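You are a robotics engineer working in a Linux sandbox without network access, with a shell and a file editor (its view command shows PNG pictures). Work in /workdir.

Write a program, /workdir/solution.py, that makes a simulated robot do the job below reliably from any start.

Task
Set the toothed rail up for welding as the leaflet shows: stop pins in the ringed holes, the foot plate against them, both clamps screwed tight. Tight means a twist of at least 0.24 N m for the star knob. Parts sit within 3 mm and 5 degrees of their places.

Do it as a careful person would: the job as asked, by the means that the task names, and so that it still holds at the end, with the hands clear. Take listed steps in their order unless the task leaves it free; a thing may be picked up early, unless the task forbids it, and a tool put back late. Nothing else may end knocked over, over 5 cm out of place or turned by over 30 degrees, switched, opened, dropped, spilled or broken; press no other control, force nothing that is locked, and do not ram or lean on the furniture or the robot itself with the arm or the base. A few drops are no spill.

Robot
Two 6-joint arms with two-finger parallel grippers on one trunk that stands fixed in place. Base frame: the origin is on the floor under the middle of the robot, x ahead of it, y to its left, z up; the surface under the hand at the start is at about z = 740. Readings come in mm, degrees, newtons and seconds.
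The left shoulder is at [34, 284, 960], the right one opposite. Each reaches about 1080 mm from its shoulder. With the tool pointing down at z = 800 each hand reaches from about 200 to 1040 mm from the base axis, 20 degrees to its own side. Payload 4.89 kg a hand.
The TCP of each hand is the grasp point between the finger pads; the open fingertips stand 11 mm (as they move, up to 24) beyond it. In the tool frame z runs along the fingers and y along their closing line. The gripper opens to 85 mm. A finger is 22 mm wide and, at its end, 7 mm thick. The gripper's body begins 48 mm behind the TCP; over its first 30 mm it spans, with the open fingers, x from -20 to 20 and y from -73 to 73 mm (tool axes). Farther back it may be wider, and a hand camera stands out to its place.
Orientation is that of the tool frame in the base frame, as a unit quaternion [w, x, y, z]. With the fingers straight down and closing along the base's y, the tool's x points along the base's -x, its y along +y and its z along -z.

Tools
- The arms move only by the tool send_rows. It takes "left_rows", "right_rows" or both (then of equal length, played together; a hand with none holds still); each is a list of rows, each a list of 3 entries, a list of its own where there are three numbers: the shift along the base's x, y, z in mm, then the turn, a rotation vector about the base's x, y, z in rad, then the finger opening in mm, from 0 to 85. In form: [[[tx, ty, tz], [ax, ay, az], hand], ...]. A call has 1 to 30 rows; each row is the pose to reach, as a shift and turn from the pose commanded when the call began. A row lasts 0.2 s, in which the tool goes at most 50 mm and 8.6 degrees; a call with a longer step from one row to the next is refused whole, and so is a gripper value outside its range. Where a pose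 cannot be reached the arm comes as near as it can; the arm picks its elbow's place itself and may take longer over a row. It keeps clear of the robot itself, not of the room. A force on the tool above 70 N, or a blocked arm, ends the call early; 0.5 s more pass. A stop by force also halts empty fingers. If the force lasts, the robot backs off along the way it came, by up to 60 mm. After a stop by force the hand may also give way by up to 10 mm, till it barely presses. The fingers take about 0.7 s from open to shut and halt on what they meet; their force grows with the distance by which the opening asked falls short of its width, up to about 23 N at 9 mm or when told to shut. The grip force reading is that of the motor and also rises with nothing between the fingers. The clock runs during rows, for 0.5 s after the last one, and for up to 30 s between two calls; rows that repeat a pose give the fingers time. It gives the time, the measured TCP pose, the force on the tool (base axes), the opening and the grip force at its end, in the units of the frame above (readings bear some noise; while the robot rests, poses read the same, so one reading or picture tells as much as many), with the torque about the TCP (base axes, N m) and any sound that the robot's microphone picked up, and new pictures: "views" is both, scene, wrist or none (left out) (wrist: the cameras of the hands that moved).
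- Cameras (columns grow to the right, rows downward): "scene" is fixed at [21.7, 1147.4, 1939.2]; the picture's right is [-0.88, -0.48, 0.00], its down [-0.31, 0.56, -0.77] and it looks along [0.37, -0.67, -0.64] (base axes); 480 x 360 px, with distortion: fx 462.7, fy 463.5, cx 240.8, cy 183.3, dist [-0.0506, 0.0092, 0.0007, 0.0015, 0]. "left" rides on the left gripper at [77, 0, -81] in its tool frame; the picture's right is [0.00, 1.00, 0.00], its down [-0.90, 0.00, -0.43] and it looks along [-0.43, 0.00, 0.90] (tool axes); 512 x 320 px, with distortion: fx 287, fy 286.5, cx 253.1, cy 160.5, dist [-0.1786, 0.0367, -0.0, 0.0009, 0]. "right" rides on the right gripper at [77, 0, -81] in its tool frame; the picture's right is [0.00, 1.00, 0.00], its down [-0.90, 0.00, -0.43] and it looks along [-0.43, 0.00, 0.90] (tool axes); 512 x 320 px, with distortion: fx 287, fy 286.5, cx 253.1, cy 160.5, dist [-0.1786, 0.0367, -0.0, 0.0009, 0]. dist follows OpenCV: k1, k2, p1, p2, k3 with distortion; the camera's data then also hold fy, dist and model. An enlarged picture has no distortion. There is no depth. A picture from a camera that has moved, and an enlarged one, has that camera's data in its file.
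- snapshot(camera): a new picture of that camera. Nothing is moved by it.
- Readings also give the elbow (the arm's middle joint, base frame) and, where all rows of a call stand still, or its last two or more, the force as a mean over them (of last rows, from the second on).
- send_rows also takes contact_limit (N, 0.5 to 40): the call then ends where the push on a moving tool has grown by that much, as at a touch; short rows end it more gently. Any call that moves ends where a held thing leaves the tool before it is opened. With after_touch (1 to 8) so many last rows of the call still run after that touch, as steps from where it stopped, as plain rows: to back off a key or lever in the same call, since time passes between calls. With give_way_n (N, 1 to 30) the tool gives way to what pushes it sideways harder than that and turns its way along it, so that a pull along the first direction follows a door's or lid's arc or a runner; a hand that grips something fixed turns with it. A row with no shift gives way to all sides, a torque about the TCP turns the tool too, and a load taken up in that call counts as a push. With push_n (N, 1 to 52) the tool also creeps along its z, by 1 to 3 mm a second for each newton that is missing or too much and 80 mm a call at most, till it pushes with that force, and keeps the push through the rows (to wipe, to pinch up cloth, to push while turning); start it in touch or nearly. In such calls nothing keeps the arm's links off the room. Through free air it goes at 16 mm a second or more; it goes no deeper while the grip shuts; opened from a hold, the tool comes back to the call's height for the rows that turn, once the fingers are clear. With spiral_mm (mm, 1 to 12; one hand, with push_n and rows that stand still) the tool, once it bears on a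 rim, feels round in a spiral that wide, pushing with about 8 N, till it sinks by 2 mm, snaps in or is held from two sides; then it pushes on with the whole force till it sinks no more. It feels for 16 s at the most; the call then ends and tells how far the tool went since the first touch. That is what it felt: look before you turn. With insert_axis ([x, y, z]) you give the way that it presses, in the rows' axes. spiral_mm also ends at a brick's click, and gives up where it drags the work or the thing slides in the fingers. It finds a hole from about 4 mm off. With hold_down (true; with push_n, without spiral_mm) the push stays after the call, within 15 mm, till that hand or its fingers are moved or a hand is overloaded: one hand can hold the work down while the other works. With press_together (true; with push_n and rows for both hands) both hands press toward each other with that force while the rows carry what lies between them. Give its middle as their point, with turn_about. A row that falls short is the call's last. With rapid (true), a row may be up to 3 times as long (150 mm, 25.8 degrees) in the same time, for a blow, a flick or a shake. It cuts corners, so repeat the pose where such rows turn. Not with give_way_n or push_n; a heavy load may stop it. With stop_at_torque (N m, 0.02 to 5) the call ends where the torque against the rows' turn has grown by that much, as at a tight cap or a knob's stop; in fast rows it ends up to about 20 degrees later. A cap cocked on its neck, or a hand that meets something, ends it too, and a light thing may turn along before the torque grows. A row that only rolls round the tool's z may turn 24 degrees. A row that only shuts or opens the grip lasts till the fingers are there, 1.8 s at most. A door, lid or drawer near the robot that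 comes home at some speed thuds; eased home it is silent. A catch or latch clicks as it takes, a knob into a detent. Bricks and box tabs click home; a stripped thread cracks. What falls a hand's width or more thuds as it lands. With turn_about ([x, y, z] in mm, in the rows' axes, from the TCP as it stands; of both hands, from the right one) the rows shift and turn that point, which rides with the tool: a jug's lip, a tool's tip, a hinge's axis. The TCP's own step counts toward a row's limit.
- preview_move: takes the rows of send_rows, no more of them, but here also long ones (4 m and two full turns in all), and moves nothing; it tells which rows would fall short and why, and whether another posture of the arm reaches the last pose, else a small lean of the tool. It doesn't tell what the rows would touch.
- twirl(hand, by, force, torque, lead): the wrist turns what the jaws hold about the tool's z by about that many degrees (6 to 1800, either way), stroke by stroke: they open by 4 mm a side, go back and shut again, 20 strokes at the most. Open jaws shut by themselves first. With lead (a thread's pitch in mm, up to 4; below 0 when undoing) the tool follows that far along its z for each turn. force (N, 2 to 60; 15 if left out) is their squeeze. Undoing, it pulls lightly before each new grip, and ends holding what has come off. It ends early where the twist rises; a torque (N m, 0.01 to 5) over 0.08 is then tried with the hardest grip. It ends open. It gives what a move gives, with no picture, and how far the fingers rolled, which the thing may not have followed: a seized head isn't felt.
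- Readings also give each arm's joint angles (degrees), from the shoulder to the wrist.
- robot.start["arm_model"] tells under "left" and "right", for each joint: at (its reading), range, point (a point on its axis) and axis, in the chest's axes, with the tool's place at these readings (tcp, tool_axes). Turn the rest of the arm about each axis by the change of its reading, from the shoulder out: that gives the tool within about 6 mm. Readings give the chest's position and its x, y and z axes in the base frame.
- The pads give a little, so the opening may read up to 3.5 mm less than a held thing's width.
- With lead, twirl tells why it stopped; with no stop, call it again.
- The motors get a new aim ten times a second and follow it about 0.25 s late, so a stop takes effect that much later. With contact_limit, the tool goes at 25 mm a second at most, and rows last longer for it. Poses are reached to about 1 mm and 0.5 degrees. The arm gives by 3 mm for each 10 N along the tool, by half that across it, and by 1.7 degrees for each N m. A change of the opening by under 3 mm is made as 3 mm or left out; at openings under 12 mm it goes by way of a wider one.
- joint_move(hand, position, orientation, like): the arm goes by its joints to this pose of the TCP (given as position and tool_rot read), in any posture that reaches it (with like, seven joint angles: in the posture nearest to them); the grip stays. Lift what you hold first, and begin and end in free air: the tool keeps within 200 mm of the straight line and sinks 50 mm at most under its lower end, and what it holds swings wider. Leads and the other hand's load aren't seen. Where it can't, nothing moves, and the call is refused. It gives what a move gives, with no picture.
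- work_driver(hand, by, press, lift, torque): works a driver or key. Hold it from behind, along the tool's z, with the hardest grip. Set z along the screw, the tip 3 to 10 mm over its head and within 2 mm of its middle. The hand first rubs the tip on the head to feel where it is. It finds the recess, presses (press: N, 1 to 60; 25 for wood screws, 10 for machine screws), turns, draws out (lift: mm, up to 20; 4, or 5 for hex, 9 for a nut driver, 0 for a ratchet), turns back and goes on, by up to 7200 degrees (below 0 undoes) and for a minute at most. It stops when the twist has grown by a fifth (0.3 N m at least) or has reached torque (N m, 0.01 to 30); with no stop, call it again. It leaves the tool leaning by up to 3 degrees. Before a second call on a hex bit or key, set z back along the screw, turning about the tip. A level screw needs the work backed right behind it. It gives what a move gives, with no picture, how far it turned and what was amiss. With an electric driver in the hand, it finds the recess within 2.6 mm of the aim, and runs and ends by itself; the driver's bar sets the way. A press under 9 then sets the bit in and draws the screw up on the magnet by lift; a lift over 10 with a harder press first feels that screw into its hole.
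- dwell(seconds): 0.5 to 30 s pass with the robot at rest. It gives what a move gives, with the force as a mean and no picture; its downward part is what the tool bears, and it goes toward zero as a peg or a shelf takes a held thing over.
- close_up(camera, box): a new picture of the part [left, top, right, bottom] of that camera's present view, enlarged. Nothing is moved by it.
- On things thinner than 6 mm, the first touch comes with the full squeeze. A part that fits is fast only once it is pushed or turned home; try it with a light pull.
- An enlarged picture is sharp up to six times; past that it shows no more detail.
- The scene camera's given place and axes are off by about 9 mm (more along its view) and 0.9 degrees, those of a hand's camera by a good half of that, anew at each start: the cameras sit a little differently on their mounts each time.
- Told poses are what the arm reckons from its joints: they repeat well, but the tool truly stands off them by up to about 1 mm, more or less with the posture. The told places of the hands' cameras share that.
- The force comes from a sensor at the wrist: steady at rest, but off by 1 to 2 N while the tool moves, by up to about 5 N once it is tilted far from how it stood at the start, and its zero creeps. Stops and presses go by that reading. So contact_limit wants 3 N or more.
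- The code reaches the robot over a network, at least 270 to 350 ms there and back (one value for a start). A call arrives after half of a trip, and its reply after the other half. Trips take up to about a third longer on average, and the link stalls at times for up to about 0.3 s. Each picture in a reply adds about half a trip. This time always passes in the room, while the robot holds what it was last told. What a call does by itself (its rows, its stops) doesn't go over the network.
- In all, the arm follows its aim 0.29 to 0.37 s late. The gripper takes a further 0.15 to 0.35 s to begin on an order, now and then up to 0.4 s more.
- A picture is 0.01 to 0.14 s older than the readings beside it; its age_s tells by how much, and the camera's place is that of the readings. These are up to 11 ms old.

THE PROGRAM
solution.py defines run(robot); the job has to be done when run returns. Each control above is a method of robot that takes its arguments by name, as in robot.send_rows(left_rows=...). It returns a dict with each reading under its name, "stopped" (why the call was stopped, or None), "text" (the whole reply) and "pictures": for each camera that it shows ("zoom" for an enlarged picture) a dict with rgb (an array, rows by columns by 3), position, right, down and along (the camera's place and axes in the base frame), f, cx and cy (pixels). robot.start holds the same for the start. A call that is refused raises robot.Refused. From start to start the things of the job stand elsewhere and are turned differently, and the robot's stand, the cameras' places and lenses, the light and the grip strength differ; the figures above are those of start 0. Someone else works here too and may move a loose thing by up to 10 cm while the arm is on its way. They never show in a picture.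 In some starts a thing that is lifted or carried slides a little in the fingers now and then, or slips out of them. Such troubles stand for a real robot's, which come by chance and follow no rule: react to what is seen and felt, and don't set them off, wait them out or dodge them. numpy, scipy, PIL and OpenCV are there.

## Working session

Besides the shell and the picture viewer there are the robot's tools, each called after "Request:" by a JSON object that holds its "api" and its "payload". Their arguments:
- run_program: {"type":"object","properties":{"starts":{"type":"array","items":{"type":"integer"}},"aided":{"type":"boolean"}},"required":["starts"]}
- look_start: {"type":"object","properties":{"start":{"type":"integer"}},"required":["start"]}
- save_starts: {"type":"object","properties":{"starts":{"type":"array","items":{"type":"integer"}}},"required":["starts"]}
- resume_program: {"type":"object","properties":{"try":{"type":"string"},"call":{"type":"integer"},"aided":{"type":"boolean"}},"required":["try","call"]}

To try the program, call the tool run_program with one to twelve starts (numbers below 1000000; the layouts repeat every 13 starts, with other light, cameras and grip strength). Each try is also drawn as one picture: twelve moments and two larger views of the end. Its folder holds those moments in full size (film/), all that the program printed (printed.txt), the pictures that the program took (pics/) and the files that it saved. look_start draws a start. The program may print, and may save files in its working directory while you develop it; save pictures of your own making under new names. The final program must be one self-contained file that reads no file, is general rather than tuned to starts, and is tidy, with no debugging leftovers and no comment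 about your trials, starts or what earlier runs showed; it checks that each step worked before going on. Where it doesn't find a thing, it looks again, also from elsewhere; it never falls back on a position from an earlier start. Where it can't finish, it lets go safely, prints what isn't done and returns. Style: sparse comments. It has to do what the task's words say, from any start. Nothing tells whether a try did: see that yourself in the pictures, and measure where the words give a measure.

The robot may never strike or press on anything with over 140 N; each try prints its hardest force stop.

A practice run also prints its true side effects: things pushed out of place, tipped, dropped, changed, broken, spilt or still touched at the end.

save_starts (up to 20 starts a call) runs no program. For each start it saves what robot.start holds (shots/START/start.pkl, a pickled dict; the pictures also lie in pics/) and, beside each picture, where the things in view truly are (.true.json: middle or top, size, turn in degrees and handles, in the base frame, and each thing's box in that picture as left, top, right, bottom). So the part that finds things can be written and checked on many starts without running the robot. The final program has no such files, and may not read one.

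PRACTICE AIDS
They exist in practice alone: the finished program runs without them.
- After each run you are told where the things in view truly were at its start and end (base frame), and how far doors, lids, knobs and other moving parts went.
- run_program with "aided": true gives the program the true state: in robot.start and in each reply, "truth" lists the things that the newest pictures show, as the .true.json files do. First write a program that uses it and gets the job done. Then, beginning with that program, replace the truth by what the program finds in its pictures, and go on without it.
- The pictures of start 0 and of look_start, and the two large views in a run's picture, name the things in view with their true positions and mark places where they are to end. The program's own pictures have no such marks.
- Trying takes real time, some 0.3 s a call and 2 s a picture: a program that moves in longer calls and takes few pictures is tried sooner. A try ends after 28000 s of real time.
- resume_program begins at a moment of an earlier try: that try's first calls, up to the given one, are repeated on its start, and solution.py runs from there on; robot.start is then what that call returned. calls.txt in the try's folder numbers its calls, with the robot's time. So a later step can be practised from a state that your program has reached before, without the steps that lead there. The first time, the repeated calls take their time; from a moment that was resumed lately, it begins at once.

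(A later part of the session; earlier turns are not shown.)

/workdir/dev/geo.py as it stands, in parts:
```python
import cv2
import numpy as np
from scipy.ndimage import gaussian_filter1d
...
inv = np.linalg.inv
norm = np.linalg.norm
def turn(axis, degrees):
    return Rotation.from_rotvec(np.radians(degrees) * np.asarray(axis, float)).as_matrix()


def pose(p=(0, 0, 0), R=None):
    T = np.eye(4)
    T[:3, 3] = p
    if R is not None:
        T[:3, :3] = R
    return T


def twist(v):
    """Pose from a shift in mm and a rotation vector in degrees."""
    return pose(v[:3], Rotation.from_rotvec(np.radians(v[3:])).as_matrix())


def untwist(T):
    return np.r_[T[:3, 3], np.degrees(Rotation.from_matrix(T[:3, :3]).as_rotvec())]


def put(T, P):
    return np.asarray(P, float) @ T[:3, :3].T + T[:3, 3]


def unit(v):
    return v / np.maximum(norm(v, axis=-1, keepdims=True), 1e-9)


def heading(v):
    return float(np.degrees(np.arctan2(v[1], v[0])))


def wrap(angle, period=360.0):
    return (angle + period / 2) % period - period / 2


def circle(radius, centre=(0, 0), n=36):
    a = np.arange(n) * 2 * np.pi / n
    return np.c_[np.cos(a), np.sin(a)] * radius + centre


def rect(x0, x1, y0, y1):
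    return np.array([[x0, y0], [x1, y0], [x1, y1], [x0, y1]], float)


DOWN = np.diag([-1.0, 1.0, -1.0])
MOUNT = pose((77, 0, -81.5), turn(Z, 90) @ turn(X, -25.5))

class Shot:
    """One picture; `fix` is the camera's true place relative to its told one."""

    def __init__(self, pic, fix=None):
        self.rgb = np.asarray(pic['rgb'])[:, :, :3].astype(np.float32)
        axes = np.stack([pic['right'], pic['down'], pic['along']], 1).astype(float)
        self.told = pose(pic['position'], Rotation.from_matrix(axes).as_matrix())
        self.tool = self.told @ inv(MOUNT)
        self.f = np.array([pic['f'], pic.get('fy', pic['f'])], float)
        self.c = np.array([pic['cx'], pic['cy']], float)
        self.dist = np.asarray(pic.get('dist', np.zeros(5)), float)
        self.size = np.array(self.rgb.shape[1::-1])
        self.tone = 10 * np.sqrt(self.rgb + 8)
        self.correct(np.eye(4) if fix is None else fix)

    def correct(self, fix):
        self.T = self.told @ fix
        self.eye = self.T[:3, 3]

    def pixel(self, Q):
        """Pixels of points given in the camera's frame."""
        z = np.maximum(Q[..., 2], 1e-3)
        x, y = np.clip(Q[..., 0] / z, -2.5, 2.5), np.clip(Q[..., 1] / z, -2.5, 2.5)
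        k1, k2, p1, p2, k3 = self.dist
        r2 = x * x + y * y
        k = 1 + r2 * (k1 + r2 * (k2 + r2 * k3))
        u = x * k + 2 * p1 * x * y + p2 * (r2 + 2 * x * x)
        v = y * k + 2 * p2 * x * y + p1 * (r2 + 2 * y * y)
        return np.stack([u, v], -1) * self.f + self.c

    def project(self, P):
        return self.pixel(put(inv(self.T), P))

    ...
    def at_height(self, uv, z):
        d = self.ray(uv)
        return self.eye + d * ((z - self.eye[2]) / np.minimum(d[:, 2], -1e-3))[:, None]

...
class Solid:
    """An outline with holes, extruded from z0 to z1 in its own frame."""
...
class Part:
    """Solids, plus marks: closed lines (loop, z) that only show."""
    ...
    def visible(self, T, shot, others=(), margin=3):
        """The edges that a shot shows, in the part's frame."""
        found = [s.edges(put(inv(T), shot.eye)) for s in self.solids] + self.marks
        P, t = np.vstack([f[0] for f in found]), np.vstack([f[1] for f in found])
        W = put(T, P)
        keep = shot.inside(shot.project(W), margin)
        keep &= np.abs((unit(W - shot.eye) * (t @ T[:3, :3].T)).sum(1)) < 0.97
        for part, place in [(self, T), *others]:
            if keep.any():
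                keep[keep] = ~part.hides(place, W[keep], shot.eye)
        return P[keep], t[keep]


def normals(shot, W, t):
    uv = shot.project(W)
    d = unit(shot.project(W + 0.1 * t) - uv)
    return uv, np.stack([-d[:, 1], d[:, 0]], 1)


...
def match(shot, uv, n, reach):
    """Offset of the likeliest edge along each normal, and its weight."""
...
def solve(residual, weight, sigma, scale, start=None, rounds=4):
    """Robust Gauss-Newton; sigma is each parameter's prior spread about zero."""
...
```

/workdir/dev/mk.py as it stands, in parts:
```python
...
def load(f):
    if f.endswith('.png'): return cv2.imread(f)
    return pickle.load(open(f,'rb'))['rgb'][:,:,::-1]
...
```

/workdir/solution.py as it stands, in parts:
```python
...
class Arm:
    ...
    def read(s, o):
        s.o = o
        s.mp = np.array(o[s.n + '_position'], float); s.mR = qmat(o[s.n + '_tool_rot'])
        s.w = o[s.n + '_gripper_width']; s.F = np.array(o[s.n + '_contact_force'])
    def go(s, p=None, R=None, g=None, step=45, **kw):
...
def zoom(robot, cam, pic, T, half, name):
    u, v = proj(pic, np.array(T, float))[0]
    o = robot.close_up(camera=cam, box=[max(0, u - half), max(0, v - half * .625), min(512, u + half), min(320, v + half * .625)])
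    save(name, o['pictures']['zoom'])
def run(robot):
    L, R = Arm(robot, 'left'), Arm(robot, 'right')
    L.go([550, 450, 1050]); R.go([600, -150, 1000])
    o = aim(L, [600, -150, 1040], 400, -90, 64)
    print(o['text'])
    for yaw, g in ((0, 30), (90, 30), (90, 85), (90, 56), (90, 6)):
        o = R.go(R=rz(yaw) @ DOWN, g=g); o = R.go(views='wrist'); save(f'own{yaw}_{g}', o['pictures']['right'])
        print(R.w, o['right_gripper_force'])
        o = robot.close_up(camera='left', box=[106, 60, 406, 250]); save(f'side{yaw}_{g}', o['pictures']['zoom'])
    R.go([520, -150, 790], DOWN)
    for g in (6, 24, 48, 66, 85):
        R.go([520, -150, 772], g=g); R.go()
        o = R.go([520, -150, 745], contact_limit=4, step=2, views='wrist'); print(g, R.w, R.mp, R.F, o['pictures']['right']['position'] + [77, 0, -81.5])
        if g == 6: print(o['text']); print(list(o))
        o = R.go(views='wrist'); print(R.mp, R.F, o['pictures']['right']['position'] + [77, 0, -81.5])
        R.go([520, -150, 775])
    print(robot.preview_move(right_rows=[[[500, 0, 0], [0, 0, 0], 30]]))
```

View /tmp/a.png

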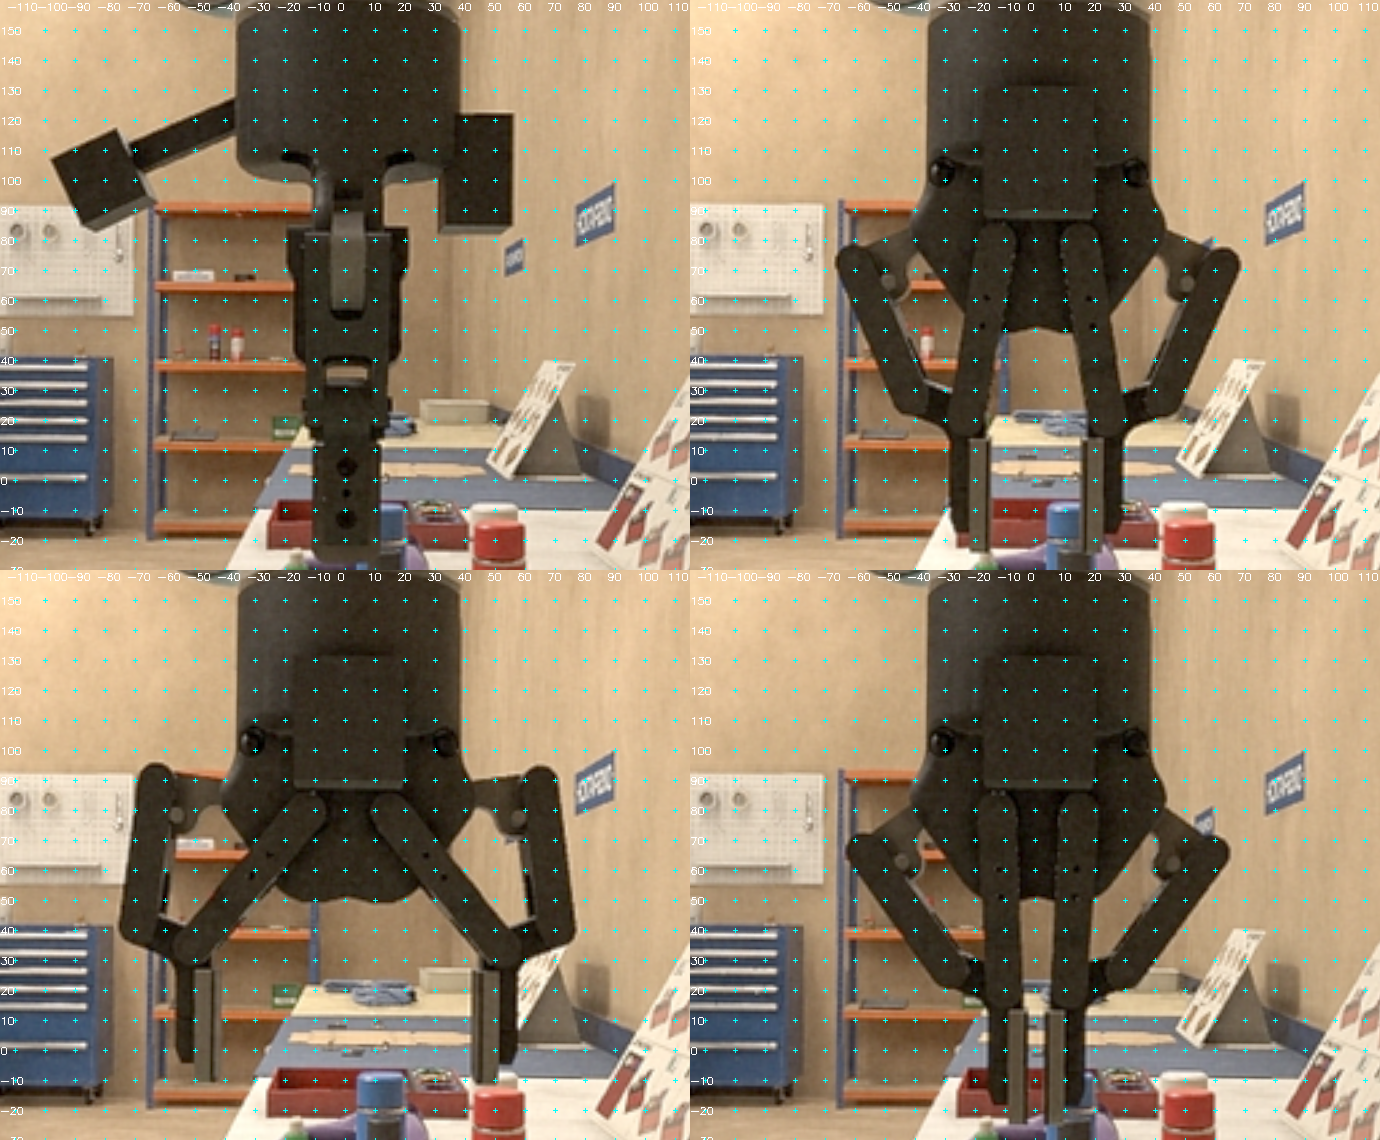

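```bash
cd /workdir/dev && python3 - <<'E'
s=open('geo.py').read()
a=s.index('class Shot:'); b=s.index('    def pixel(self, Q):')
s=s[:a]+'''class Shot:
    """One picture of a hand camera, placed in the world by that arm's calibration."""

    def __init__(self, pic, fix, base, width):
        self.rgb = np.asarray(pic['rgb'])[:, :, :3].astype(np.float32)
        self.tone = 10 * np.sqrt(self.rgb + 8)
        axes = np.stack([pic['right'], pic['down'], pic['along']], 1).astype(float)
        self.told = pose(pic['position'], Rotation.from_matrix(axes).as_matrix())
        self.f = np.array([pic['f'], pic.get('fy', pic['f'])], float)
        self.c = np.array([pic['cx'], pic['cy']], float)
        self.dist = np.asarray(pic.get('dist', np.zeros(5)), float)
        self.size = np.array(self.rgb.shape[1::-1])
        self.width = width
        self.correct(fix, base)

    def correct(self, fix, base):
        self.T = base @ self.told @ fix
        self.tool = base @ self.told @ inv(MOUNT)
        self.eye = self.T[:3, 3]
        self.screens = [(fingers(round(self.width)), self.tool)]

'''+s[b:]
s=s.replace("for part, place in [(self, T), *others]:","for part, place in [(self, T), *shot.screens, *others]:")
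s=s.replace("import cv2\n","import functools\nimport itertools\n\nimport cv2\n")
s+='''

def tip(width):
    """How far the fingertips stand beyond the TCP at an opening."""
    return np.sqrt(57.0 ** 2 - (width / 2 - 5.5) ** 2) - 32.3


def box(x0, x1, y0, y1, z0, z1, **options):
    return Solid([rect(x0, x1, y0, y1)], z0, z1, **options)


def finger_boxes(width):
    h, e = width / 2, tip(width)
    half = [(11, h, h + 7, e - 38, e), (11, h + 5, h + 14, e - 46, e - 6), (14, h + 3, h + 32, e - 58, e - 43),
            (14, h + 3, (h + 32 + max(68, h + 33)) / 2, e - 72, e - 56), (20, 8, max(68, h + 33), -95, e - 70)]
    return [(-x, x, *sorted((side * y0, side * y1)), z0, z1) for x, y0, y1, z0, z1 in half for side in (-1, 1)]


@functools.lru_cache(None)
def fingers(width):
    """The fingers, a little too large, as something that hides the view."""
    return Part('fingers', [box(x0 - 1.5, x1 + 1.5, y0 - 0.8, y1 + 0.8, z0, z1 + 1.5, step=50)
                            for x0, x1, y0, y1, z0, z1 in finger_boxes(width)[:6]])


@functools.lru_cache(None)
def hand_points(width):
    """Points all over the hand and wrist, in the tool's frame."""
    rest = [(-20, 20, -45, 45, -100, -48), (-38, 38, -38, 38, -200, -98), (62, 100, -22, 22, -120, -80),
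            (-57, -32, -20, 20, -124, -84), (-60, 60, -60, 60, -300, -190)]
    points = []
    for k, b in enumerate(finger_boxes(width) + rest):
        step = 2.5 if k < 4 else 7 if k < 13 else 20
        G = np.stack(np.meshgrid(*[np.linspace(b[i], b[i + 1], int((b[i + 1] - b[i]) / step) + 2)
                                   for i in (0, 2, 4)]), -1).reshape(-1, 3)
        points.append(G[((G == b[::2]) | (G == b[1::2])).any(1)])
    return np.vstack(points)
'''
open('geo.py','w').write(s)
E
cat > parts.py <<'E'
from geo import *  # dev


TABLE_Z = 740.0
FIXTURE_HEIGHT = 36.0
RINGS = np.array([[-125, -25, 0], [-75, 25, 0], [25, 25, 0]], float)
STUDS = np.array([[-100, -55, 0], [50, -55, 0]], float)
STUD_TOP = 30.0
UPRIGHT = pose(R=turn(X, 90))


def plate(*loops):
    return Solid(loops, -2.5, 2.5, UPRIGHT)


def toothed_outline():
    line = [(-100, 0), (-82, 0), (-82, -7), (-62, -7), (-62, 0), (40, 0), (40, -7), (70, -7), (70, 0), (87, 0), (87, 42)]
    for x, notch in ((74.5, None), (39.9, 23), (5.3, None), (-29.3, -47), (-63.9, None)):
        line += [(x + 10.7, 42), (x + 6, 54), (x - 6, 54), (x - 10.7, 42)]
        if notch:
            line += [(notch + 3, 42), (notch + 3, 21), (notch - 3, 21), (notch - 3, 42)]
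    return line + [(-100, 42)]


def star_outline():
    corners = [(r, 60 * k + a) for k in range(6) for r, a in ((20, -8.5), (20, 8.5), (15, 21.5), (15, 38.5))]
    return [r * turn(Z, a)[:2, 0] for r, a in corners]


FIXTURE = Part('fixture', [box(-150, 150, -100, 100, -12, 0, step=4, ends=(1,))],
               marks=[(circle(r, c[:2]), 0.3) for c in RINGS for r in (12.3, 15.5)])
STUD = Part('stud', [Solid([circle(4)], 0, STUD_TOP)])
PIN = Part('stop pin', [Solid([circle(12)], 0, 23, step=1.5), Solid([circle(7.8)], -13.2, 0, step=1.5, ends=(0,))],
           marks=[(circle(10.9), 24)], step=1.5)
FOOT = Part('foot plate', [Solid([rect(-100, 100, -25, 25), rect(-82.5, -61.5, -3, 3), rect(39.5, 70.5, -3, 3),
                                  rect(86.5, 92.5, -10.5, 10.5)], 0, 8)])
TOOTHED = Part('toothed plate', [plate(toothed_outline())])
RIB = Part('rib', [plate([(-24, 0), (-3, 0), (-3, 21.5), (3, 21.5), (3, 0), (24, 0), (24, 36), (18, 42), (-18, 42),
                          (-24, 36)])])
END = Part('end plate', [plate(np.vstack([[(-24, 0), (-10, 0), (-10, -7), (10, -7), (10, 0), (24, 0)],
                                          circle(24, (0, 40))[:19]]), circle(5, (0, 48)))])
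CLAMP = Part('clamp', [Solid([rect(-28, 30, -11, 11), circle(4.75)], 8, 20, step=1.5),
                       box(-28, -18, -11, 11, 0, 8, step=1.5, ends=(0,))])
KNOB = Part('knob', [Solid([star_outline()], 9, 25, step=1.5), Solid([circle(9)], 0, 9, step=1.5, ends=(0,))])
E
cat > arm.py <<'E'
from parts import *  # dev


class GiveUp(Exception):
    """A step that cannot be finished."""


class Arm:
    """One arm. Poses are in the world frame, which calibration ties to the fixture."""

    def __init__(self, robot, name):
        self.robot, self.name = robot, name
        self.side = 1 if name == 'left' else -1
        start = robot.start
        model = start['arm_model'][name]
        chest = pose(start['chest position'], np.transpose(start['chest axes']))
        self.used = [k for k, axis in enumerate(model['axis']) if any(axis)]
        self.axes = unit(np.array(model['axis'])[self.used] @ chest[:3, :3].T)
        self.pivots = put(chest, np.array(model['point'])[self.used])
        self.zero, self.range = np.array(model['at'])[self.used], np.array(model['range'])[self.used]
        self.tcp = chest @ pose(model['tcp'], Rotation.from_matrix(np.transpose(model['tool_axes'])).as_matrix())
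        self.fix, self.base, self.bias = np.eye(4), np.eye(4), np.zeros(3)
        self.read(start)
        self.opening = self.width
        self.wide = Shot(start['pictures'][name], self.fix, self.base, self.width)
        self.T = self.wide.tool
        self.bias = self.T[:3, 3] - self.felt[:3, 3]

    def read(self, reply):
        w, x, y, z = reply[self.name + '_tool_rot']
        self.felt = self.base @ pose(reply[self.name + '_position'] + self.bias, Rotation.from_quat([x, y, z, w]).as_matrix())
        self.width = float(reply[self.name + '_gripper_width'])
        self.force = np.array(reply[self.name + '_contact_force'], float)
        self.torque = np.array(reply[self.name + '_wrist_torque'], float)
        self.angles = np.array(reply[self.name + '_joint angles'])[self.used]

    def joints(self, T, margin=5.0):
        """Joint angles that give a pose, or None where it is out of reach."""
        q = self.zero.copy()
        roll = heading((self.tcp[:3, :3].T @ T[:3, :3] @ self.swing(T[:3, :3].T @ self.tcp[:3, 2], Z).T)[:, 0])
        q[5] += roll * np.sign(self.axes[5] @ self.tcp[:3, 2])
        for _ in range(30):
            M, axes, pivots = np.eye(4), [], []
            turns = Rotation.from_rotvec(self.axes * np.radians(q - self.zero)[:, None]).as_matrix()
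            for axis, pivot, R in zip(self.axes, self.pivots, turns):
                axes.append(M[:3, :3] @ axis)
                pivots.append(put(M, pivot))
                M = M @ pose(pivot - R @ pivot, R)
            M = M @ self.tcp
            error = np.r_[T[:3, 3] - M[:3, 3], 300 * Rotation.from_matrix(T[:3, :3] @ M[:3, :3].T).as_rotvec()]
            if norm(error) < 0.5:
                q[5] = wrap(q[5])
                room = np.minimum(q - self.range[:, 0], self.range[:, 1] - q)
                return q if room.min() >= margin and room[2] >= 2.5 * margin else None
            J = np.vstack([np.cross(axes, M[:3, 3] - pivots).T, 300 * np.transpose(axes)])
            step = np.degrees(np.linalg.solve(J.T @ J + 30 * np.eye(6), J.T @ error))
            q += step * min(1, 25 / np.abs(step).max())
            q[2] = max(q[2], 3)
        return None

    @staticmethod
    def swing(a, b, share=1.0):
        """The least rotation that takes direction a to b, or a share of it."""
        axis = np.cross(a, b)
        return turn(unit(axis), share * np.degrees(np.arctan2(norm(axis), a @ b)))

    def path(self, A, B):
        """The straight way from A to B as a function of the share done, and its angle."""
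        roll = heading((A[:3, :3].T @ self.swing(B[:3, 2], A[:3, 2]) @ B[:3, :3])[:, 0])
        if abs(roll) > 20:
            ends = [self.joints(T, -5) for T in (A, B)]
            if all(q is not None for q in ends):
                wrist = (ends[1][5] - ends[0][5]) * np.sign(self.axes[5] @ self.tcp[:3, 2])
                roll = wrist + wrap(roll - wrist)
        lean = np.degrees(np.arccos(np.clip(A[:3, 2] @ B[:3, 2], -1, 1)))
        return (lambda s: pose(A[:3, 3] + s * (B[:3, 3] - A[:3, 3]),
                               self.swing(A[:3, 2], B[:3, 2], s) @ A[:3, :3] @ turn(Z, s * roll))), np.hypot(lean, roll)

    def send(self, poses, openings, **options):
        """Plays poses as rows; True if the call ran to its end."""
        back, turned, rows = self.base[:3, :3].T, np.zeros(3), []
        for T, opening in zip(poses, np.broadcast_to(openings, len(poses))):
            turned = Rotation.from_matrix(T[:3, :3] @ self.T[:3, :3].T).as_rotvec()
            rows.append([(back @ (T[:3, 3] - self.T[:3, 3])).tolist(), (back @ turned).tolist(),
                         float(np.clip(opening, 0, 85))])
        reply = self.robot.send_rows(**{self.name + '_rows': rows}, **options)
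        log('send', self.name, len(rows), options, untwist(inv(self.T) @ poses[-1]), reply['stopped'], reply[self.name + '_contact_force'], reply[self.name + '_wrist_torque'], reply[self.name + '_gripper_width'], level=2)  # dev
        self.read(reply)
        self.opening, self.stop = rows[-1][2], reply['stopped']
        short = 'out of reach' in reply['text']
        if short: log('SHORT', [l for l in reply['text'].split('\n') if 'out of reach' in l])  # dev
        if short or 'push_n' in options or 'give_way_n' in options:
            self.T = self.felt
        elif self.stop:
            line = [self.T, *poses]
            shares = np.linspace(0, 1, 21)
            options = [A @ twist(s * untwist(inv(A) @ B)) for A, B in zip(line, line[1:]) for s in shares]
            near = min(options, key=lambda T: norm(untwist(inv(T) @ self.felt)))
            self.T = near if norm(near[:3, 3] - self.felt[:3, 3]) < 3 else self.felt
        else:
            self.T = poses[-1]
        return not (self.stop or short)

    def move(self, T, opening=None, pace=45.0, **options):
        """Goes straight to a pose, at most `pace` mm a row; False if it was stopped."""
        opening = self.opening if opening is None else opening
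        way, angle = self.path(self.T, T)
        steps = max(norm(T[:3, 3] - self.T[:3, 3]) / pace, angle / 8.0)
        n = int(np.ceil(steps + 1e-6)) if 'contact_limit' in options else int(np.ceil(steps + min(steps, 2) + 1e-6))
        speed = np.ones(n) if 'contact_limit' in options else np.minimum(np.minimum(np.arange(n), np.arange(n)[::-1]) + 1, 3)
        poses = [way(s) for s in np.cumsum(speed) / speed.sum()]
        size = max(1, min(30, int(170 * speed.sum() / (speed.max() * max(angle, 1)))))
        return all(self.send(poses[k:k + size], opening, **options) for k in range(0, n, size))

    def shift(self, by, **options):
        return self.move(pose(by) @ self.T, **options)

    def grip(self, opening):
        self.send([self.T, self.T], opening)

    def look(self, at=None, radius=None, free=True):
        """A picture, enlarged about a point if one is given. In free air it also tells where the tool is."""
        if at is None:
            pic = self.robot.snapshot(camera=self.name)['pictures'][self.name]
        else:
            Q = put(inv(self.T @ MOUNT @ self.fix), at)
            size = self.wide.size
            half = np.clip(self.wide.f[0] * radius / norm(Q), size[1] / 10, size[1] / 2) * size / size[1]
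            middle = np.clip(self.wide.pixel(Q), half, size - half)
            pic = self.robot.close_up(camera=self.name, box=np.r_[middle - half, middle + half].round().tolist())['pictures']['zoom']
        shot = Shot(pic, self.fix, self.base, self.width)
        shot.id = record(self, pic)  # dev
        if free:
            self.T = shot.tool
        return shot

    def aim(self, at, distance, yaw=0.0, pitch=0.0, above=5.0):
        """The tool pose from which the camera sees a point, `above` degrees over the picture's middle."""
        R = turn(Z, yaw) @ turn(Y, -pitch) @ DOWN
        sight = R @ MOUNT[:3, :3] @ turn(X, above) @ Z
        return pose(at - distance * sight - R @ MOUNT[:3, 3], R)
E
cat > calib.py <<'E'
from arm import *  # dev


def ring_centres(shot, z):
    """Where a shot shows yellow rings round something dark, taken to lie at height z."""
    r, g, b = np.moveaxis(shot.rgb + 4, 2, 0)
    yellow = np.minimum(r, 1.25 * g) - 1.25 * b
    centres = []
    for share in (0.5, 0.35, 0.22):
        mask = (yellow > share * np.percentile(yellow, 99.9)).astype(np.uint8)
        lines, family = cv2.findContours(mask, cv2.RETR_CCOMP, cv2.CHAIN_APPROX_NONE)
        for line, kin in zip(lines, [] if family is None else family[0]):
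            if kin[3] >= 0 and len(line) > 12:
                inner, outer = (shot.at_height(c[:, 0], z) for c in (line, lines[kin[3]]))
                centre = inner.mean(0)
                a, b = norm(inner - centre, axis=1), norm(outer - centre, axis=1)
                if 9 < a.mean() < 15 and 13 < np.median(b) < 20 and a.std() < 1.6 and all(norm(centre - c) > 20 for c in centres):
                    centres.append(centre)
    return centres


def fixture_from_rings(centres):
    for trio in itertools.permutations(centres, 3):
        F = pose(R=turn(Z, heading(trio[2] - trio[0]) - heading(RINGS[2] - RINGS[0])))
        F[:3, 3] = np.mean(trio - put(F, RINGS), 0)
        if norm(put(F, RINGS) - trio, axis=1).max() < 8:
            return F
    return None


def calibrate(shots, F):
    """The camera's mounting error and the fixture's pose, from several views of the fixture."""
    sigma = np.array([6, 6, 6, 1, 1, 1, 20, 20, 10, 0.15, 0.15, 5], float)
    pairs = []
    for shot in shots:
        for centre in ring_centres(shot, F[2, 3]):
            gaps = norm(put(F, RINGS) - centre, axis=1)
            if gaps.min() < 30:
                pairs.append((shot, RINGS[gaps.argmin()], shot.project(centre)))
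    if len(pairs) < 2 * len(shots):
        return None

    def seen(x, shot, P):
        return shot.pixel(put(inv(shot.told @ twist(x[:6])) @ F @ twist(x[6:]), P))

    x = np.zeros(12)
    for scale in (30, 10, 3, 1):
        x = solve(lambda x: np.concatenate([seen(x, s, P) - uv for s, P, uv in pairs]), 1.0, sigma, scale, x)
    for reach in (2.0, 1.5, 1.5):
        T, edges = F @ twist(x[6:]), []
        for shot in shots:
            shot.correct(twist(x[:6]), np.eye(4))
            P, t = FIXTURE.visible(T, shot, [(STUD, T @ pose(s)) for s in STUDS])
            outward = np.cross(t, Z)
            keep = (P[:, 2] > 0) | (((put(inv(T), shot.eye) - P) * outward).sum(1) < 0) & (P[:, 2] == 0)
            uv, n = normals(shot, put(T, P[keep]), t[keep] @ T[:3, :3].T)
            offset, weight = match(shot, uv, n, reach)
            edges.append((shot, P[keep], uv + n * offset[:, None], n, weight))

        def residual(x):
            return np.concatenate([((seen(x, s, P) - uv) * n).sum(1) for s, P, uv, n, _ in edges])

        weights = np.concatenate([e[4] for e in edges])
        x = solve(residual, 0.1 * weights, sigma, 0.5, x)
    error = np.median(np.abs(residual(x))[weights > 0.5])
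    log('calibration', x, error, len(pairs))  # dev
    return (twist(x[:6]), F @ twist(x[6:])) if error < 0.35 else None
E
cat > devhead.py <<'E'
import pickle as _pk, numpy as _np, builtins as _b
_np.set_printoptions(precision=2, suppress=True, linewidth=220)
_N = [0]
def log(*a, level=1):
    if level == 1: print(*a)
    with open('trace.txt', 'a') as f: print(*a, file=f)
def record(arm, pic):
    _N[0] += 1
    _pk.dump(dict(pic=pic, fix=arm.fix, base=arm.base, width=arm.width), open('s%03d.pkl' % _N[0], 'wb'))
    log('shot', _N[0], arm.name, level=2)
    return _N[0]
_b.log, _b.record = log, record
E
cat > build.py <<'E'
import sys,re
final='--final' in sys.argv
mods=[a for a in sys.argv[1:] if not a.startswith('--')]
out=[] if final else [open('/workdir/dev/devhead.py').read()]
for m in mods:
    L=open(f'/workdir/dev/{m}.py').read().split('\n')
    L=[l for l in L if not re.match(r'from \w+ import \*',l)]
    if final: L=[l for l in L if not l.endswith('# dev')]
    out.append('\n'.join(L).strip('\n')+'\n')
open('/workdir/solution.py','w').write('\n\n'.join(out))
E
cat > e2.py <<'E'
from calib import *
def run(robot):
    import pickle
    L, R = Arm(robot, 'left'), Arm(robot, 'right')
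    T0 = robot.snapshot(camera='scene')
    truth = list(robot.start['truth']) + list(T0.get('truth', []))
    info = dict(survey=[], looks=[])
    park = lambda a: a.move(pose([480, 450 * a.side, 1060], DOWN))
    park(R)
    L.move(L.aim(np.array([690, 0, 776.]), 400, 0, -10))
    F = fixture_from_rings(ring_centres(L.look(), 776))
    log(untwist(F))
    world = None
    for A in (L, R):
        shots = []
        for yaw, pitch, dist in ((0, 8, 290), (-60, -10, 230), (-120, -8, 270), (0, -12, 210), (60, 0, 280), (120, -8, 240)):
            T = A.aim(put(F, [-45, 0, 0]), dist, yaw, pitch)
            q = A.joints(T)
            A.move(T); shots.append(A.look()); log(q, A.angles, untwist(inv(T) @ A.T), level=2)
        A.look(put(F, [-45, 0, 0]), 60)
        fix, G = calibrate(shots, F)
        if world is None: world = pose(G[:3, 3], turn(Z, heading(G[:, 0])))
        A.fix, A.base = fix, world @ inv(G)
        A.T = A.base @ A.T
        info[A.name] = (fix, A.base); info['F'] = world
        for x in (500, 700, 880):
            A.move(A.aim(np.array([x, 330 * A.side, 740.]), 400, 0, -12 if x < 800 else 0))
            info['survey'].append(A.look().id)
            o = robot.snapshot(camera=A.name); truth += list(o.get('truth', []))
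        seen = {(t['name'], tuple(t['centre'])): t for t in truth}
        for t in seen.values():
            if t['name'] in (('stop pin', 'star knob', 'strap clamp') if A is R else ('slotted foot plate', 'plate holder')):
                c = np.array(t['centre']); ids = []
                for dist, pitch0, above in ((210, -10, 12), (210, 20, 0)) if A is R else ((280, -10, 12), (280, 20, 0)):
                    for pitch in range(pitch0, 40, 3):
                        T = A.aim(c, dist, 0, pitch, above)
                        if A.joints(T) is not None: break
                    T[2, 3] = max(T[2, 3], 850)
                    A.move(T); ids.append(A.look(c, 60 if A is R else 90).id)
                info['looks'].append((t, ids))
        park(A)
    info['truth'] = list(seen.values())
    pickle.dump(info, open('info.pkl', 'wb'))
E
python3 build.py geo parts arm calib e2; python3 - <<'E'
import devhead,pickle,time
from calib import *
class R: start=pickle.load(open('../shots/0/start.pkl','rb'))
for n in ('left','right'):
    A=Arm(R,n); t=time.time()
    for T in (A.T, pose([600,-150,1000],turn(Z,90)@DOWN), pose([600,-150,1000],turn(Z,-150)@DOWN),pose([988,-353,780],DOWN),pose([988,-353,780],turn(Y,-10)@DOWN),pose([700,0,800],turn(Z,-90)@turn(Y,65)@DOWN)): print(A.joints(T))
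    print(time.time()-t)
E
```

```text
[10.55  1.02 93.51 94.56 89.97 10.46]
[ 36.73  41.81  53.26  95.07  90.   126.71]
[  36.73   41.82   53.25   95.07   90.   -113.29]
None
None
None
0.019306659698486328
[ -5.09  14.46  93.83 108.27  90.04  -5.01]
[ 13.72  16.05  92.74 108.8   90.   -76.25]
[ 13.72  16.05  92.75 108.81  90.   163.75]
None
[ -4.38  70.47  34.47 114.92  89.24  -4.28]
[  5.85  54.17  92.6  159.17  25.64 103.7 ]
0.00879526138305664
```

Request:
{"api": "run_program", "payload": {"starts": [0], "aided": true}}

```text
start 0: the program ran to its end; ended at 127 s after 86 calls; force stops 0; side effects: none; picture: runs/006_start0/film.png
truly, at the start (base frame, mm): stop pin middle [904.0, -169.0, 752.0], turned -58.0 degrees; stop pin middle [877.0, -307.0, 752.0], turned -109.0 degrees; stop pin middle [988.0, -353.0, 759.0], turned -92.0 degrees; slotted foot plate middle [631.0, 235.0, 756.0], turned -84.0 degrees; toothed plate middle [778.0, 235.0, 776.0], turned -95.0 degrees; notched rib middle [721.0, 321.0, 767.0], turned -95.0 degrees; notched rib middle [714.0, 239.0, 767.0], turned -95.0 degrees; round-topped end plate middle [707.0, 157.0, 781.0], turned -95.0 degrees; strap clamp middle [590.0, -101.0, 747.0], turned -83.0 degrees; strap clamp middle [687.0, -359.0, 750.0], turned -92.0 degrees; star knob middle [579.0, -204.0, 752.0], turned 53.0 degrees; star knob middle [654.0, -305.0, 752.0], turned -37.0 degrees; batten middle [708.0, -330.0, 744.0], turned -92.0 degrees; pin block middle [814.0, -266.0, 751.0], turned -111.0 degrees; plate rest middle [631.0, 238.0, 746.0], turned -84.0 degrees; plate holder middle [746.0, 236.0, 751.0], turned -95.0 degrees
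truly, at the end (base frame, mm): stop pin middle [877.0, -307.0, 752.0], turned -109.0 degrees; stop pin middle [988.0, -353.0, 759.0], turned -92.0 degrees; slotted foot plate middle [631.0, 235.0, 756.0], turned -84.0 degrees; toothed plate middle [778.0, 235.0, 776.0], turned -95.0 degrees; notched rib middle [721.0, 321.0, 767.0], turned -95.0 degrees; notched rib middle [714.0, 239.0, 767.0], turned -95.0 degrees; round-topped end plate middle [707.0, 157.0, 781.0], turned -95.0 degrees; strap clamp middle [590.0, -101.0, 747.0], turned -83.0 degrees; strap clamp middle [687.0, -359.0, 750.0], turned -92.0 degrees; star knob middle [579.0, -204.0, 752.0], turned 53.0 degrees; star knob middle [654.0, -305.0, 752.0], turned -37.0 degrees; plate rest middle [631.0, 238.0, 746.0], turned -84.0 degrees; batten middle [708.0, -330.0, 744.0], turned -92.0 degrees
[743.63 -28.45 776.    -0.    -0.   -90.18]
calibration [-2.15  1.53  6.47  0.26  0.2   0.18  0.25 -0.88  0.77 -0.04 -0.06 -0.23] 0.2411753117189866 18
calibration [-2.58 -5.04  1.68  0.06 -0.08  0.05  2.66 -1.    1.17 -0.01 -0.05  0.04] 0.22927904402753319 18
```

```bash
cd /workdir/runs; cat 006*/printed.txt; grep -v "^shot\|^send" 006*/trace.txt | head -20
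```

```text
[743.63 -28.45 776.    -0.    -0.   -90.18]
calibration [-2.15  1.53  6.47  0.26  0.2   0.18  0.25 -0.88  0.77 -0.04 -0.06 -0.23] 0.2411753117189866 18
calibration [-2.58 -5.04  1.68  0.06 -0.08  0.05  2.66 -1.    1.17 -0.01 -0.05  0.04] 0.22927904402753319 18
[743.63 -28.45 776.    -0.    -0.   -90.18]
[ 23.27  34.2   74.19 115.75  93.15  23.05] [ 23.2  34.3  74.  115.6  93.   23. ] [-0.61  0.5  -0.03  0.2   0.08  0.12]
[ 23.52  55.18  40.93  88.05  95.93 -36.08] [ 23.5  55.4  40.7  88.   95.8 -35.8] [-0.24  0.2   0.76  0.14 -0.15 -0.25]
[ 23.75  44.8   56.26 101.94  97.95 -96.33] [ 23.8  44.9  56.1 102.   98.  -96.3] [-0.19  0.55 -0.58 -0.2   0.04  0.05]
[18.99 58.61 36.8  84.05 86.13 18.58] [19.1 58.7 36.6 83.9 86.2 18.7] [ 0.9   0.08  0.01 -0.16  0.03  0.14]
[22.36 44.28 55.32 99.61 90.   82.34] [22.4 44.3 55.3 99.9 90.  82.7] [-0.33 -0.54  0.58  0.17  0.01 -0.11]
[ 18.57  40.25  70.08 116.34  84.72 138.83] [ 18.6  40.3  70.  116.3  84.5 139. ] [-0.08 -0.29 -0.51 -0.2   0.17  0.02]
calibration [-2.15  1.53  6.47  0.26  0.2   0.18  0.25 -0.88  0.77 -0.04 -0.06 -0.23] 0.2411753117189866 18
[ 25.62  36.71  69.98 113.92  93.45  25.43] [ 25.8  37.1  69.4 113.5  93.8  25.7] [-0.26  0.    0.31  0.3   0.01  0.16]
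[ 18.66  48.47  55.02 101.51  80.19  78.51] [ 18.7  48.5  55.  101.8  80.2  78.3] [ 0.13 -0.82 -0.22 -0.23 -0.08 -0.26]
[ 21.22  42.11  62.41 110.78  85.   141.52] [ 21.3  42.3  62.2 111.   85.  141.6] [ 0.37 -0.29  0.91 -0.09  0.13  0.03]
[21.02 62.49 29.3  80.58 85.72 20.63] [21.  62.9 28.5 80.4 85.6 20.3] [-0.79 -0.47 -0.91 -0.18 -0.12 -0.1 ]
[ 22.09  43.88  56.04  99.93  90.   -37.88] [ 22.2  44.   55.8 100.   90.1 -37.6] [ 0.12  0.17 -0.12  0.16  0.01  0.38]
[ 26.35  48.87  53.17 102.56  97.98 -93.66] [ 26.4  49.   53.  102.5  97.9 -94.3] [-0.08  0.24  0.1  -0.   -0.08 -0.46]
calibration [-2.58 -5.04  1.68  0.06 -0.08  0.05  2.66 -1.    1.17 -0.01 -0.05  0.04] 0.22927904402753319 18
```

```bash
cd /workdir/dev && cat > e3.py <<'E'
from calib import *
def run(robot):
    L, R = Arm(robot, 'left'), Arm(robot, 'right')
    R.move(pose([480, -450, 1060], DOWN))
    def err(T, tag, free=True):
        s = L.look(free=free); log(tag, untwist(pose(s.tool[:3,3]-T[:3,3], s.tool[:3,:3] @ T[:3,:3].T)))
    for yaw in (0, 90):
        T = pose([700, 20, 900], turn(Z, yaw) @ DOWN)
        L.move(T); err(T, 'first', False); err(T, 'again', False)
        L.send([T], 85); err(T, 'still row', False)
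        L.grip(30); err(T, 'grip')
        for k in range(3):
            L.move(T); err(T, 'corr')
        for k in range(3):
            T = pose([0, 0, -8]) @ T; L.move(T, pace=2, contact_limit=5); err(T, 'down8', False)
        for k in range(3):
            T = pose([0.3, 0, 0]) @ T; L.move(T); err(T, 'x.3', False)
        for k in range(2):
            T = pose([0, 0, 25]) @ T; L.move(T); err(T, 'up25', False)
            T = pose([0, 0, -25]) @ T; L.move(T, pace=2, contact_limit=5); err(T, 'down25', False)
E
python3 build.py geo parts arm calib e3
cat >> viz.py <<'E'
import glob,builtins
builtins.log=lambda *a,level=1: print(*a) if level==1 else None
def rundir(n): return glob.glob(f'/workdir/runs/{n:03d}_*')[0]
def load(n,k):
    d=pickle.load(open(f'{rundir(n)}/s{k:03d}.pkl','rb')); s=Shot(d['pic'],d['fix'],d['base'],d['width']); s.id=k; return s
E
cat > c3.py <<'E'
from viz import *
from calib import *
info=pickle.load(open(rundir(6)+'/info.pkl','rb')); F=info['F']
for arm,ks in (('left',range(2,9)),('right',range(16,23))):
  for k in ks:
    s=load(6,k); s.correct(*info[arm])
    P,t=FIXTURE.visible(F,s); uv,n=normals(s,put(F,P),t@F[:3,:3].T); o,w=match(s,uv,n,2)
    r=np.min([norm(P[:,:2]-c[:2],axis=1) for c in RINGS],0)
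    out=[]
    for m in (abs(r-12.3)<.2,abs(r-15.5)<.2,r>20):
        m=m&(w>.5)
        A=np.c_[n[m],np.ones(m.sum())]; x=np.linalg.lstsq(A,o[m],rcond=None)[0]; out+=[x,round(np.std(o[m]-A@x),2)]
    print(k,round(s.f[0]),*out)
print([t for t in info['truth'] if t['name'] in('leaflet','mug')], set(t['name'] for t in info['truth']))
E
python3 c3.py
```

```text
2 287 [-0.05  0.25 -0.35] 0.12 [-0.02  0.25  0.45] 0.13 [ 0.05 -0.15  0.13] 0.42
3 287 [-0.02 -0.01 -0.22] 0.13 [-0.01 -0.02  0.41] 0.11 [ 0.05 -0.07 -0.  ] 0.16
4 287 [ 0.08  0.21 -0.25] 0.1 [0.04 0.23 0.38] 0.11 [ 0.09  0.1  -0.01] 0.15
5 287 [ 0.06 -0.13 -0.23] 0.13 [ 0.07 -0.12  0.43] 0.14 [ 0.02 -0.13  0.06] 0.27
6 287 [-0.04  0.2  -0.35] 0.08 [-0.03  0.24  0.42] 0.11 [ 0.    0.29 -0.16] 0.26
7 287 [-0.02  0.22 -0.24] 0.16 [-0.    0.24  0.43] 0.14 [-0.17  0.36 -0.06] 0.18
8 609 [0.34 1.31 0.11] 0.07 [0.41 1.31 0.42] 0.09 [0.06 1.52 0.08] 0.04
16 287 [-0.2   0.35 -0.34] 0.07 [-0.2   0.38  0.39] 0.07 [-0.1   0.01 -0.01] 0.54
17 287 [-0.08  0.03 -0.19] 0.12 [-0.08  0.01  0.39] 0.13 [-0.02 -0.05  0.05] 0.16
18 287 [ 0.02 -0.05 -0.23] 0.08 [-0.01 -0.02  0.33] 0.08 [ 0.05 -0.1  -0.03] 0.17
19 287 [ 0.05  0.08 -0.16] 0.17 [0.06 0.08 0.42] 0.17 [0.08 0.04 0.11] 0.24
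20 287 [ 0.11  0.08 -0.31] 0.1 [0.14 0.08 0.38] 0.08 [ 0.26  0.17 -0.15] 0.29
21 287 [-0.12  0.19 -0.24] 0.09 [-0.11  0.21  0.37] 0.08 [-0.11  0.33 -0.2 ] 0.2
22 606 [0.52 1.13 0.06] 0.06 [0.59 1.11 0.35] 0.09 [ 0.5   1.39 -0.24] 0.04
[{'name': 'leaflet', 'centre': [1054.0, 49.0, 873.0], 'size': [420.0, 193.0, 265.0], 'yaw': -85.0, 'tilt': 0, 'foot_top_z': [740.0, 1005.0]}] {'leaflet', 'star knob', 'strap clamp', 'plate rest', 'plate holder', 'slotted foot plate', 'notched rib', 'toothed plate', 'pin block', 'stop pin', 'round-topped end plate', 'batten'}
```

Request:
{"api": "run_program", "payload": {"starts": [0,5], "aided": true}}

```text
start 0: the program ran to its end; ended at 75 s after 67 calls; force stops 0; side effects: none; picture: runs/007_start0/film.png
truly, at the start (base frame, mm): stop pin middle [904.0, -169.0, 752.0], turned -58.0 degrees; stop pin middle [877.0, -307.0, 752.0], turned -109.0 degrees; stop pin middle [988.0, -353.0, 759.0], turned -92.0 degrees; slotted foot plate middle [631.0, 235.0, 756.0], turned -84.0 degrees; toothed plate middle [778.0, 235.0, 776.0], turned -95.0 degrees; notched rib middle [721.0, 321.0, 767.0], turned -95.0 degrees; notched rib middle [714.0, 239.0, 767.0], turned -95.0 degrees; round-topped end plate middle [707.0, 157.0, 781.0], turned -95.0 degrees; strap clamp middle [590.0, -101.0, 747.0], turned -83.0 degrees; strap clamp middle [687.0, -359.0, 750.0], turned -92.0 degrees; star knob middle [579.0, -204.0, 752.0], turned 53.0 degrees; star knob middle [654.0, -305.0, 752.0], turned -37.0 degrees; batten middle [708.0, -330.0, 744.0], turned -92.0 degrees; pin block middle [814.0, -266.0, 751.0], turned -111.0 degrees; plate rest middle [631.0, 238.0, 746.0], turned -84.0 degrees; plate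 holder middle [746.0, 236.0, 751.0], turned -95.0 degrees
truly, at the end (base frame, mm): stop pin middle [877.0, -307.0, 752.0], turned -109.0 degrees; stop pin middle [988.0, -353.0, 759.0], turned -92.0 degrees; slotted foot plate middle [631.0, 235.0, 756.0], turned -84.0 degrees; toothed plate middle [778.0, 235.0, 776.0], turned -95.0 degrees; notched rib middle [721.0, 321.0, 767.0], turned -95.0 degrees; notched rib middle [714.0, 239.0, 767.0], turned -95.0 degrees; round-topped end plate middle [707.0, 157.0, 781.0], turned -95.0 degrees; strap clamp middle [590.0, -101.0, 747.0], turned -83.0 degrees; strap clamp middle [687.0, -359.0, 750.0], turned -92.0 degrees; star knob middle [579.0, -204.0, 752.0], turned 53.0 degrees; star knob middle [654.0, -305.0, 752.0], turned -37.0 degrees; plate holder middle [746.0, 236.0, 751.0], turned -95.0 degrees; plate rest middle [631.0, 238.0, 746.0], turned -84.0 degrees; pin block middle [814.0, -266.0, 751.0], turned -111.0 degrees; leaflet middle [1054.0, 49.0, 873.0], turned -85.0 degrees; batten middle [708.0, -330.0, 744.0], turned -92.0 degrees
first [ 0.11 -0.45  0.41 -0.04 -0.01 -0.07]
again [ 0.12 -0.25  0.42 -0.04 -0.01 -0.07]
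still row [ 0.11 -0.46 -0.19 -0.05 -0.01 -0.07]
grip [ 0.11 -0.47 -0.19 -0.06 -0.01 -0.07]
corr [-0.26  0.57 -0.17 -0.05 -0.02 -0.05]
corr [ 0.11 -0.43  0.71 -0.03 -0.   -0.06]
corr [-0.38  0.44 -0.38 -0.05 -0.02 -0.06]
down8 [-0.19 -0.14  0.41 -0.04 -0.01 -0.06]
down8 [ 0.31 -0.15  0.11 -0.05 -0.01 -0.06]
down8 [-0.09 -0.36  0.01 -0.04 -0.01 -0.08]
x.3 [-0.39 -0.27  0.01 -0.05 -0.   -0.08]
x.3 [ 0.3   0.35  0.1  -0.05  0.   -0.06]
x.3 [ 0.01  0.25  0.11 -0.05 -0.   -0.06]
up25 [ 0.35 -0.41  0.16  0.36  0.1   0.43]
down25 [ 0.55 -0.61  0.06  0.34  0.1   0.45]
up25 [ 0.56 -0.39 -0.02  0.36  0.09  0.44]
down25 [ 0.65 -0.13  0.07  0.33  0.1   0.44]
first [ 0.87 -0.45  0.06 -0.11  0.4  -0.03]
again [ 0.89 -0.45 -0.04 -0.11  0.4  -0.05]
still row [ 1.01 -0.34  0.18 -0.09  0.42  0.29]
grip [ 1.01 -0.24  0.18 -0.1   0.42  0.3 ]
corr [-0.45  0.01  0.2   0.15 -0.04 -0.21]
corr [ 0.22  0.46  0.08 -0.31 -0.27  0.28]
corr [-0.58 -0.21 -0.62  0.13 -0.01 -0.23]
down8 [ 0.44 -0.39  0.3   0.15 -0.03 -0.22]
down8 [ 0.55 -0.5   0.39  0.14 -0.04 -0.22]
down8 [ 0.52 -0.52  0.37  0.13 -0.03 -0.21]
x.3 [ 0.32 -0.52  0.37  0.13 -0.03 -0.21]
x.3 [ 0.02 -0.52  0.47  0.13 -0.03 -0.21]
x.3 [ 0.48 -0.01 -0.52  0.13 -0.   -0.21]
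up25 [ 0.23 -0.01 -0.22  0.13 -0.04 -0.2 ]
down25 [ 0.32 -0.12 -0.23  0.13 -0.03 -0.21]
up25 [ 0.24 -0.09  0.6   0.15 -0.04 -0.21]
down25 [ 0.42 -0.51  0.28  0.13 -0.03 -0.21]

start 5: the program ran to its end; ended at 83 s after 67 calls; force stops 0; side effects: none; picture: runs/007_start5/film.png
truly, at the start (base frame, mm): stop pin middle [890.0, -62.0, 759.0], turned 108.0 degrees; stop pin middle [996.0, -117.0, 759.0], turned -94.0 degrees; stop pin middle [682.0, -307.0, 759.0], turned 62.0 degrees; slotted foot plate middle [617.0, 324.0, 756.0], turned -98.0 degrees; toothed plate middle [840.0, 350.0, 776.0], turned -62.0 degrees; notched rib middle [747.0, 392.0, 767.0], turned -62.0 degrees; notched rib middle [784.0, 319.0, 767.0], turned -62.0 degrees; round-topped end plate middle [822.0, 246.0, 781.0], turned -62.0 degrees; strap clamp middle [734.0, -112.0, 750.0], turned -103.0 degrees; strap clamp middle [721.0, -170.0, 750.0], turned -103.0 degrees; star knob middle [870.0, -363.0, 752.0], turned 49.0 degrees; star knob middle [671.0, -221.0, 752.0], turned 93.0 degrees; plate rest middle [617.0, 326.0, 746.0], turned -98.0 degrees; batten middle [748.0, -146.0, 744.0], turned -103.0 degrees; plate holder middle [813.0, 334.0, 751.0], turned -62.0 degrees; pin block middle [838.0, -220.0, 751.0], turned -90.0 degrees
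truly, at the end (base frame, mm): stop pin middle [890.0, -62.0, 759.0], turned 108.0 degrees; stop pin middle [996.0, -117.0, 759.0], turned -94.0 degrees; stop pin middle [682.0, -307.0, 759.0], turned 62.0 degrees; slotted foot plate middle [617.0, 324.0, 756.0], turned -98.0 degrees; toothed plate middle [840.0, 350.0, 776.0], turned -62.0 degrees; strap clamp middle [734.0, -112.0, 750.0], turned -103.0 degrees; strap clamp middle [721.0, -170.0, 750.0], turned -103.0 degrees; star knob middle [870.0, -363.0, 752.0], turned 49.0 degrees; star knob middle [671.0, -221.0, 752.0], turned 93.0 degrees; batten middle [748.0, -146.0, 744.0], turned -103.0 degrees; pin block middle [838.0, -220.0, 751.0], turned -90.0 degrees; plate rest middle [617.0, 326.0, 746.0], turned -98.0 degrees; leaflet middle [1032.0, 142.0, 873.0], turned -89.0 degrees; plate holder middle [813.0, 334.0, 751.0], turned -62.0 degrees
first [-0.36 -0.22 -0.27 -0.1  -0.02  0.02]
again [-0.35 -0.03 -0.15 -0.11 -0.04  0.02]
still row [-0.35 -0.03 -0.16 -0.11 -0.03  0.02]
grip [-0.35 -0.13 -0.15 -0.11 -0.04  0.02]
corr [-0.35 -0.13 -0.15 -0.11 -0.04  0.02]
corr [ 0.65  0.09  0.04 -0.11 -0.03  0.03]
corr [-0.01  0.48 -0.1   0.31  0.15  0.02]
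down8 [-0.32 -0.69  0.19  0.32  0.16  0.04]
down8 [-0.53 -0.82  0.09  0.32  0.16  0.02]
down8 [-0.44 -0.79  0.18  0.33  0.17  0.03]
x.3 [-0.73 -0.79  0.28  0.33  0.16  0.03]
x.3 [ 0.49 -0.22  0.31  0.31  0.15  0.02]
x.3 [ 0.19 -0.22  0.31  0.31  0.15  0.02]
up25 [-0.01 -0.18  0.1   0.33  0.15  0.04]
down25 [ 0.58 -0.41  0.19  0.31  0.16  0.03]
up25 [ 0.09 -0.4   0.2   0.31  0.15  0.04]
down25 [-0.   -0.5   0.11  0.31  0.14  0.04]
first [-0.16 -0.27  0.14 -0.12 -0.06 -0.12]
again [-0.13 -0.37  0.14 -0.12 -0.06 -0.14]
still row [-0.14 -0.38  0.13 -0.13 -0.05 -0.14]
grip [-0.13 -0.38  0.13 -0.13 -0.06 -0.14]
corr [-0.13 -0.38  0.13 -0.13 -0.06 -0.14]
corr [0.09 0.71 0.01 0.08 0.42 0.37]
corr [-0.57 -0.43  0.05  0.33 -0.25 -0.13]
down8 [ 0.77  0.21  0.22 -0.13 -0.06 -0.14]
down8 [ 0.96  0.13 -0.16 -0.12 -0.05 -0.14]
down8 [ 0.75  0.06 -0.34 -0.1  -0.05 -0.13]
x.3 [ 0.45  0.06 -0.34 -0.1  -0.05 -0.13]
x.3 [ 0.15  0.06 -0.34 -0.1  -0.05 -0.13]
x.3 [-0.15  0.06 -0.34 -0.1  -0.05 -0.13]
up25 [ 0.17 -0.09 -0.48 -0.13 -0.07 -0.13]
down25 [ 0.45  0.39  0.2  -0.15 -0.04 -0.14]
up25 [ 0.3   0.31  0.02 -0.13 -0.08 -0.14]
down25 [ 0.17  0.44 -0.25 -0.11 -0.05 -0.14]
```

```bash
cd /workdir/runs; paste 007*/printed.txt 008*/printed.txt
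```

```text
paste: '008*/printed.txt': No such file or directory
```

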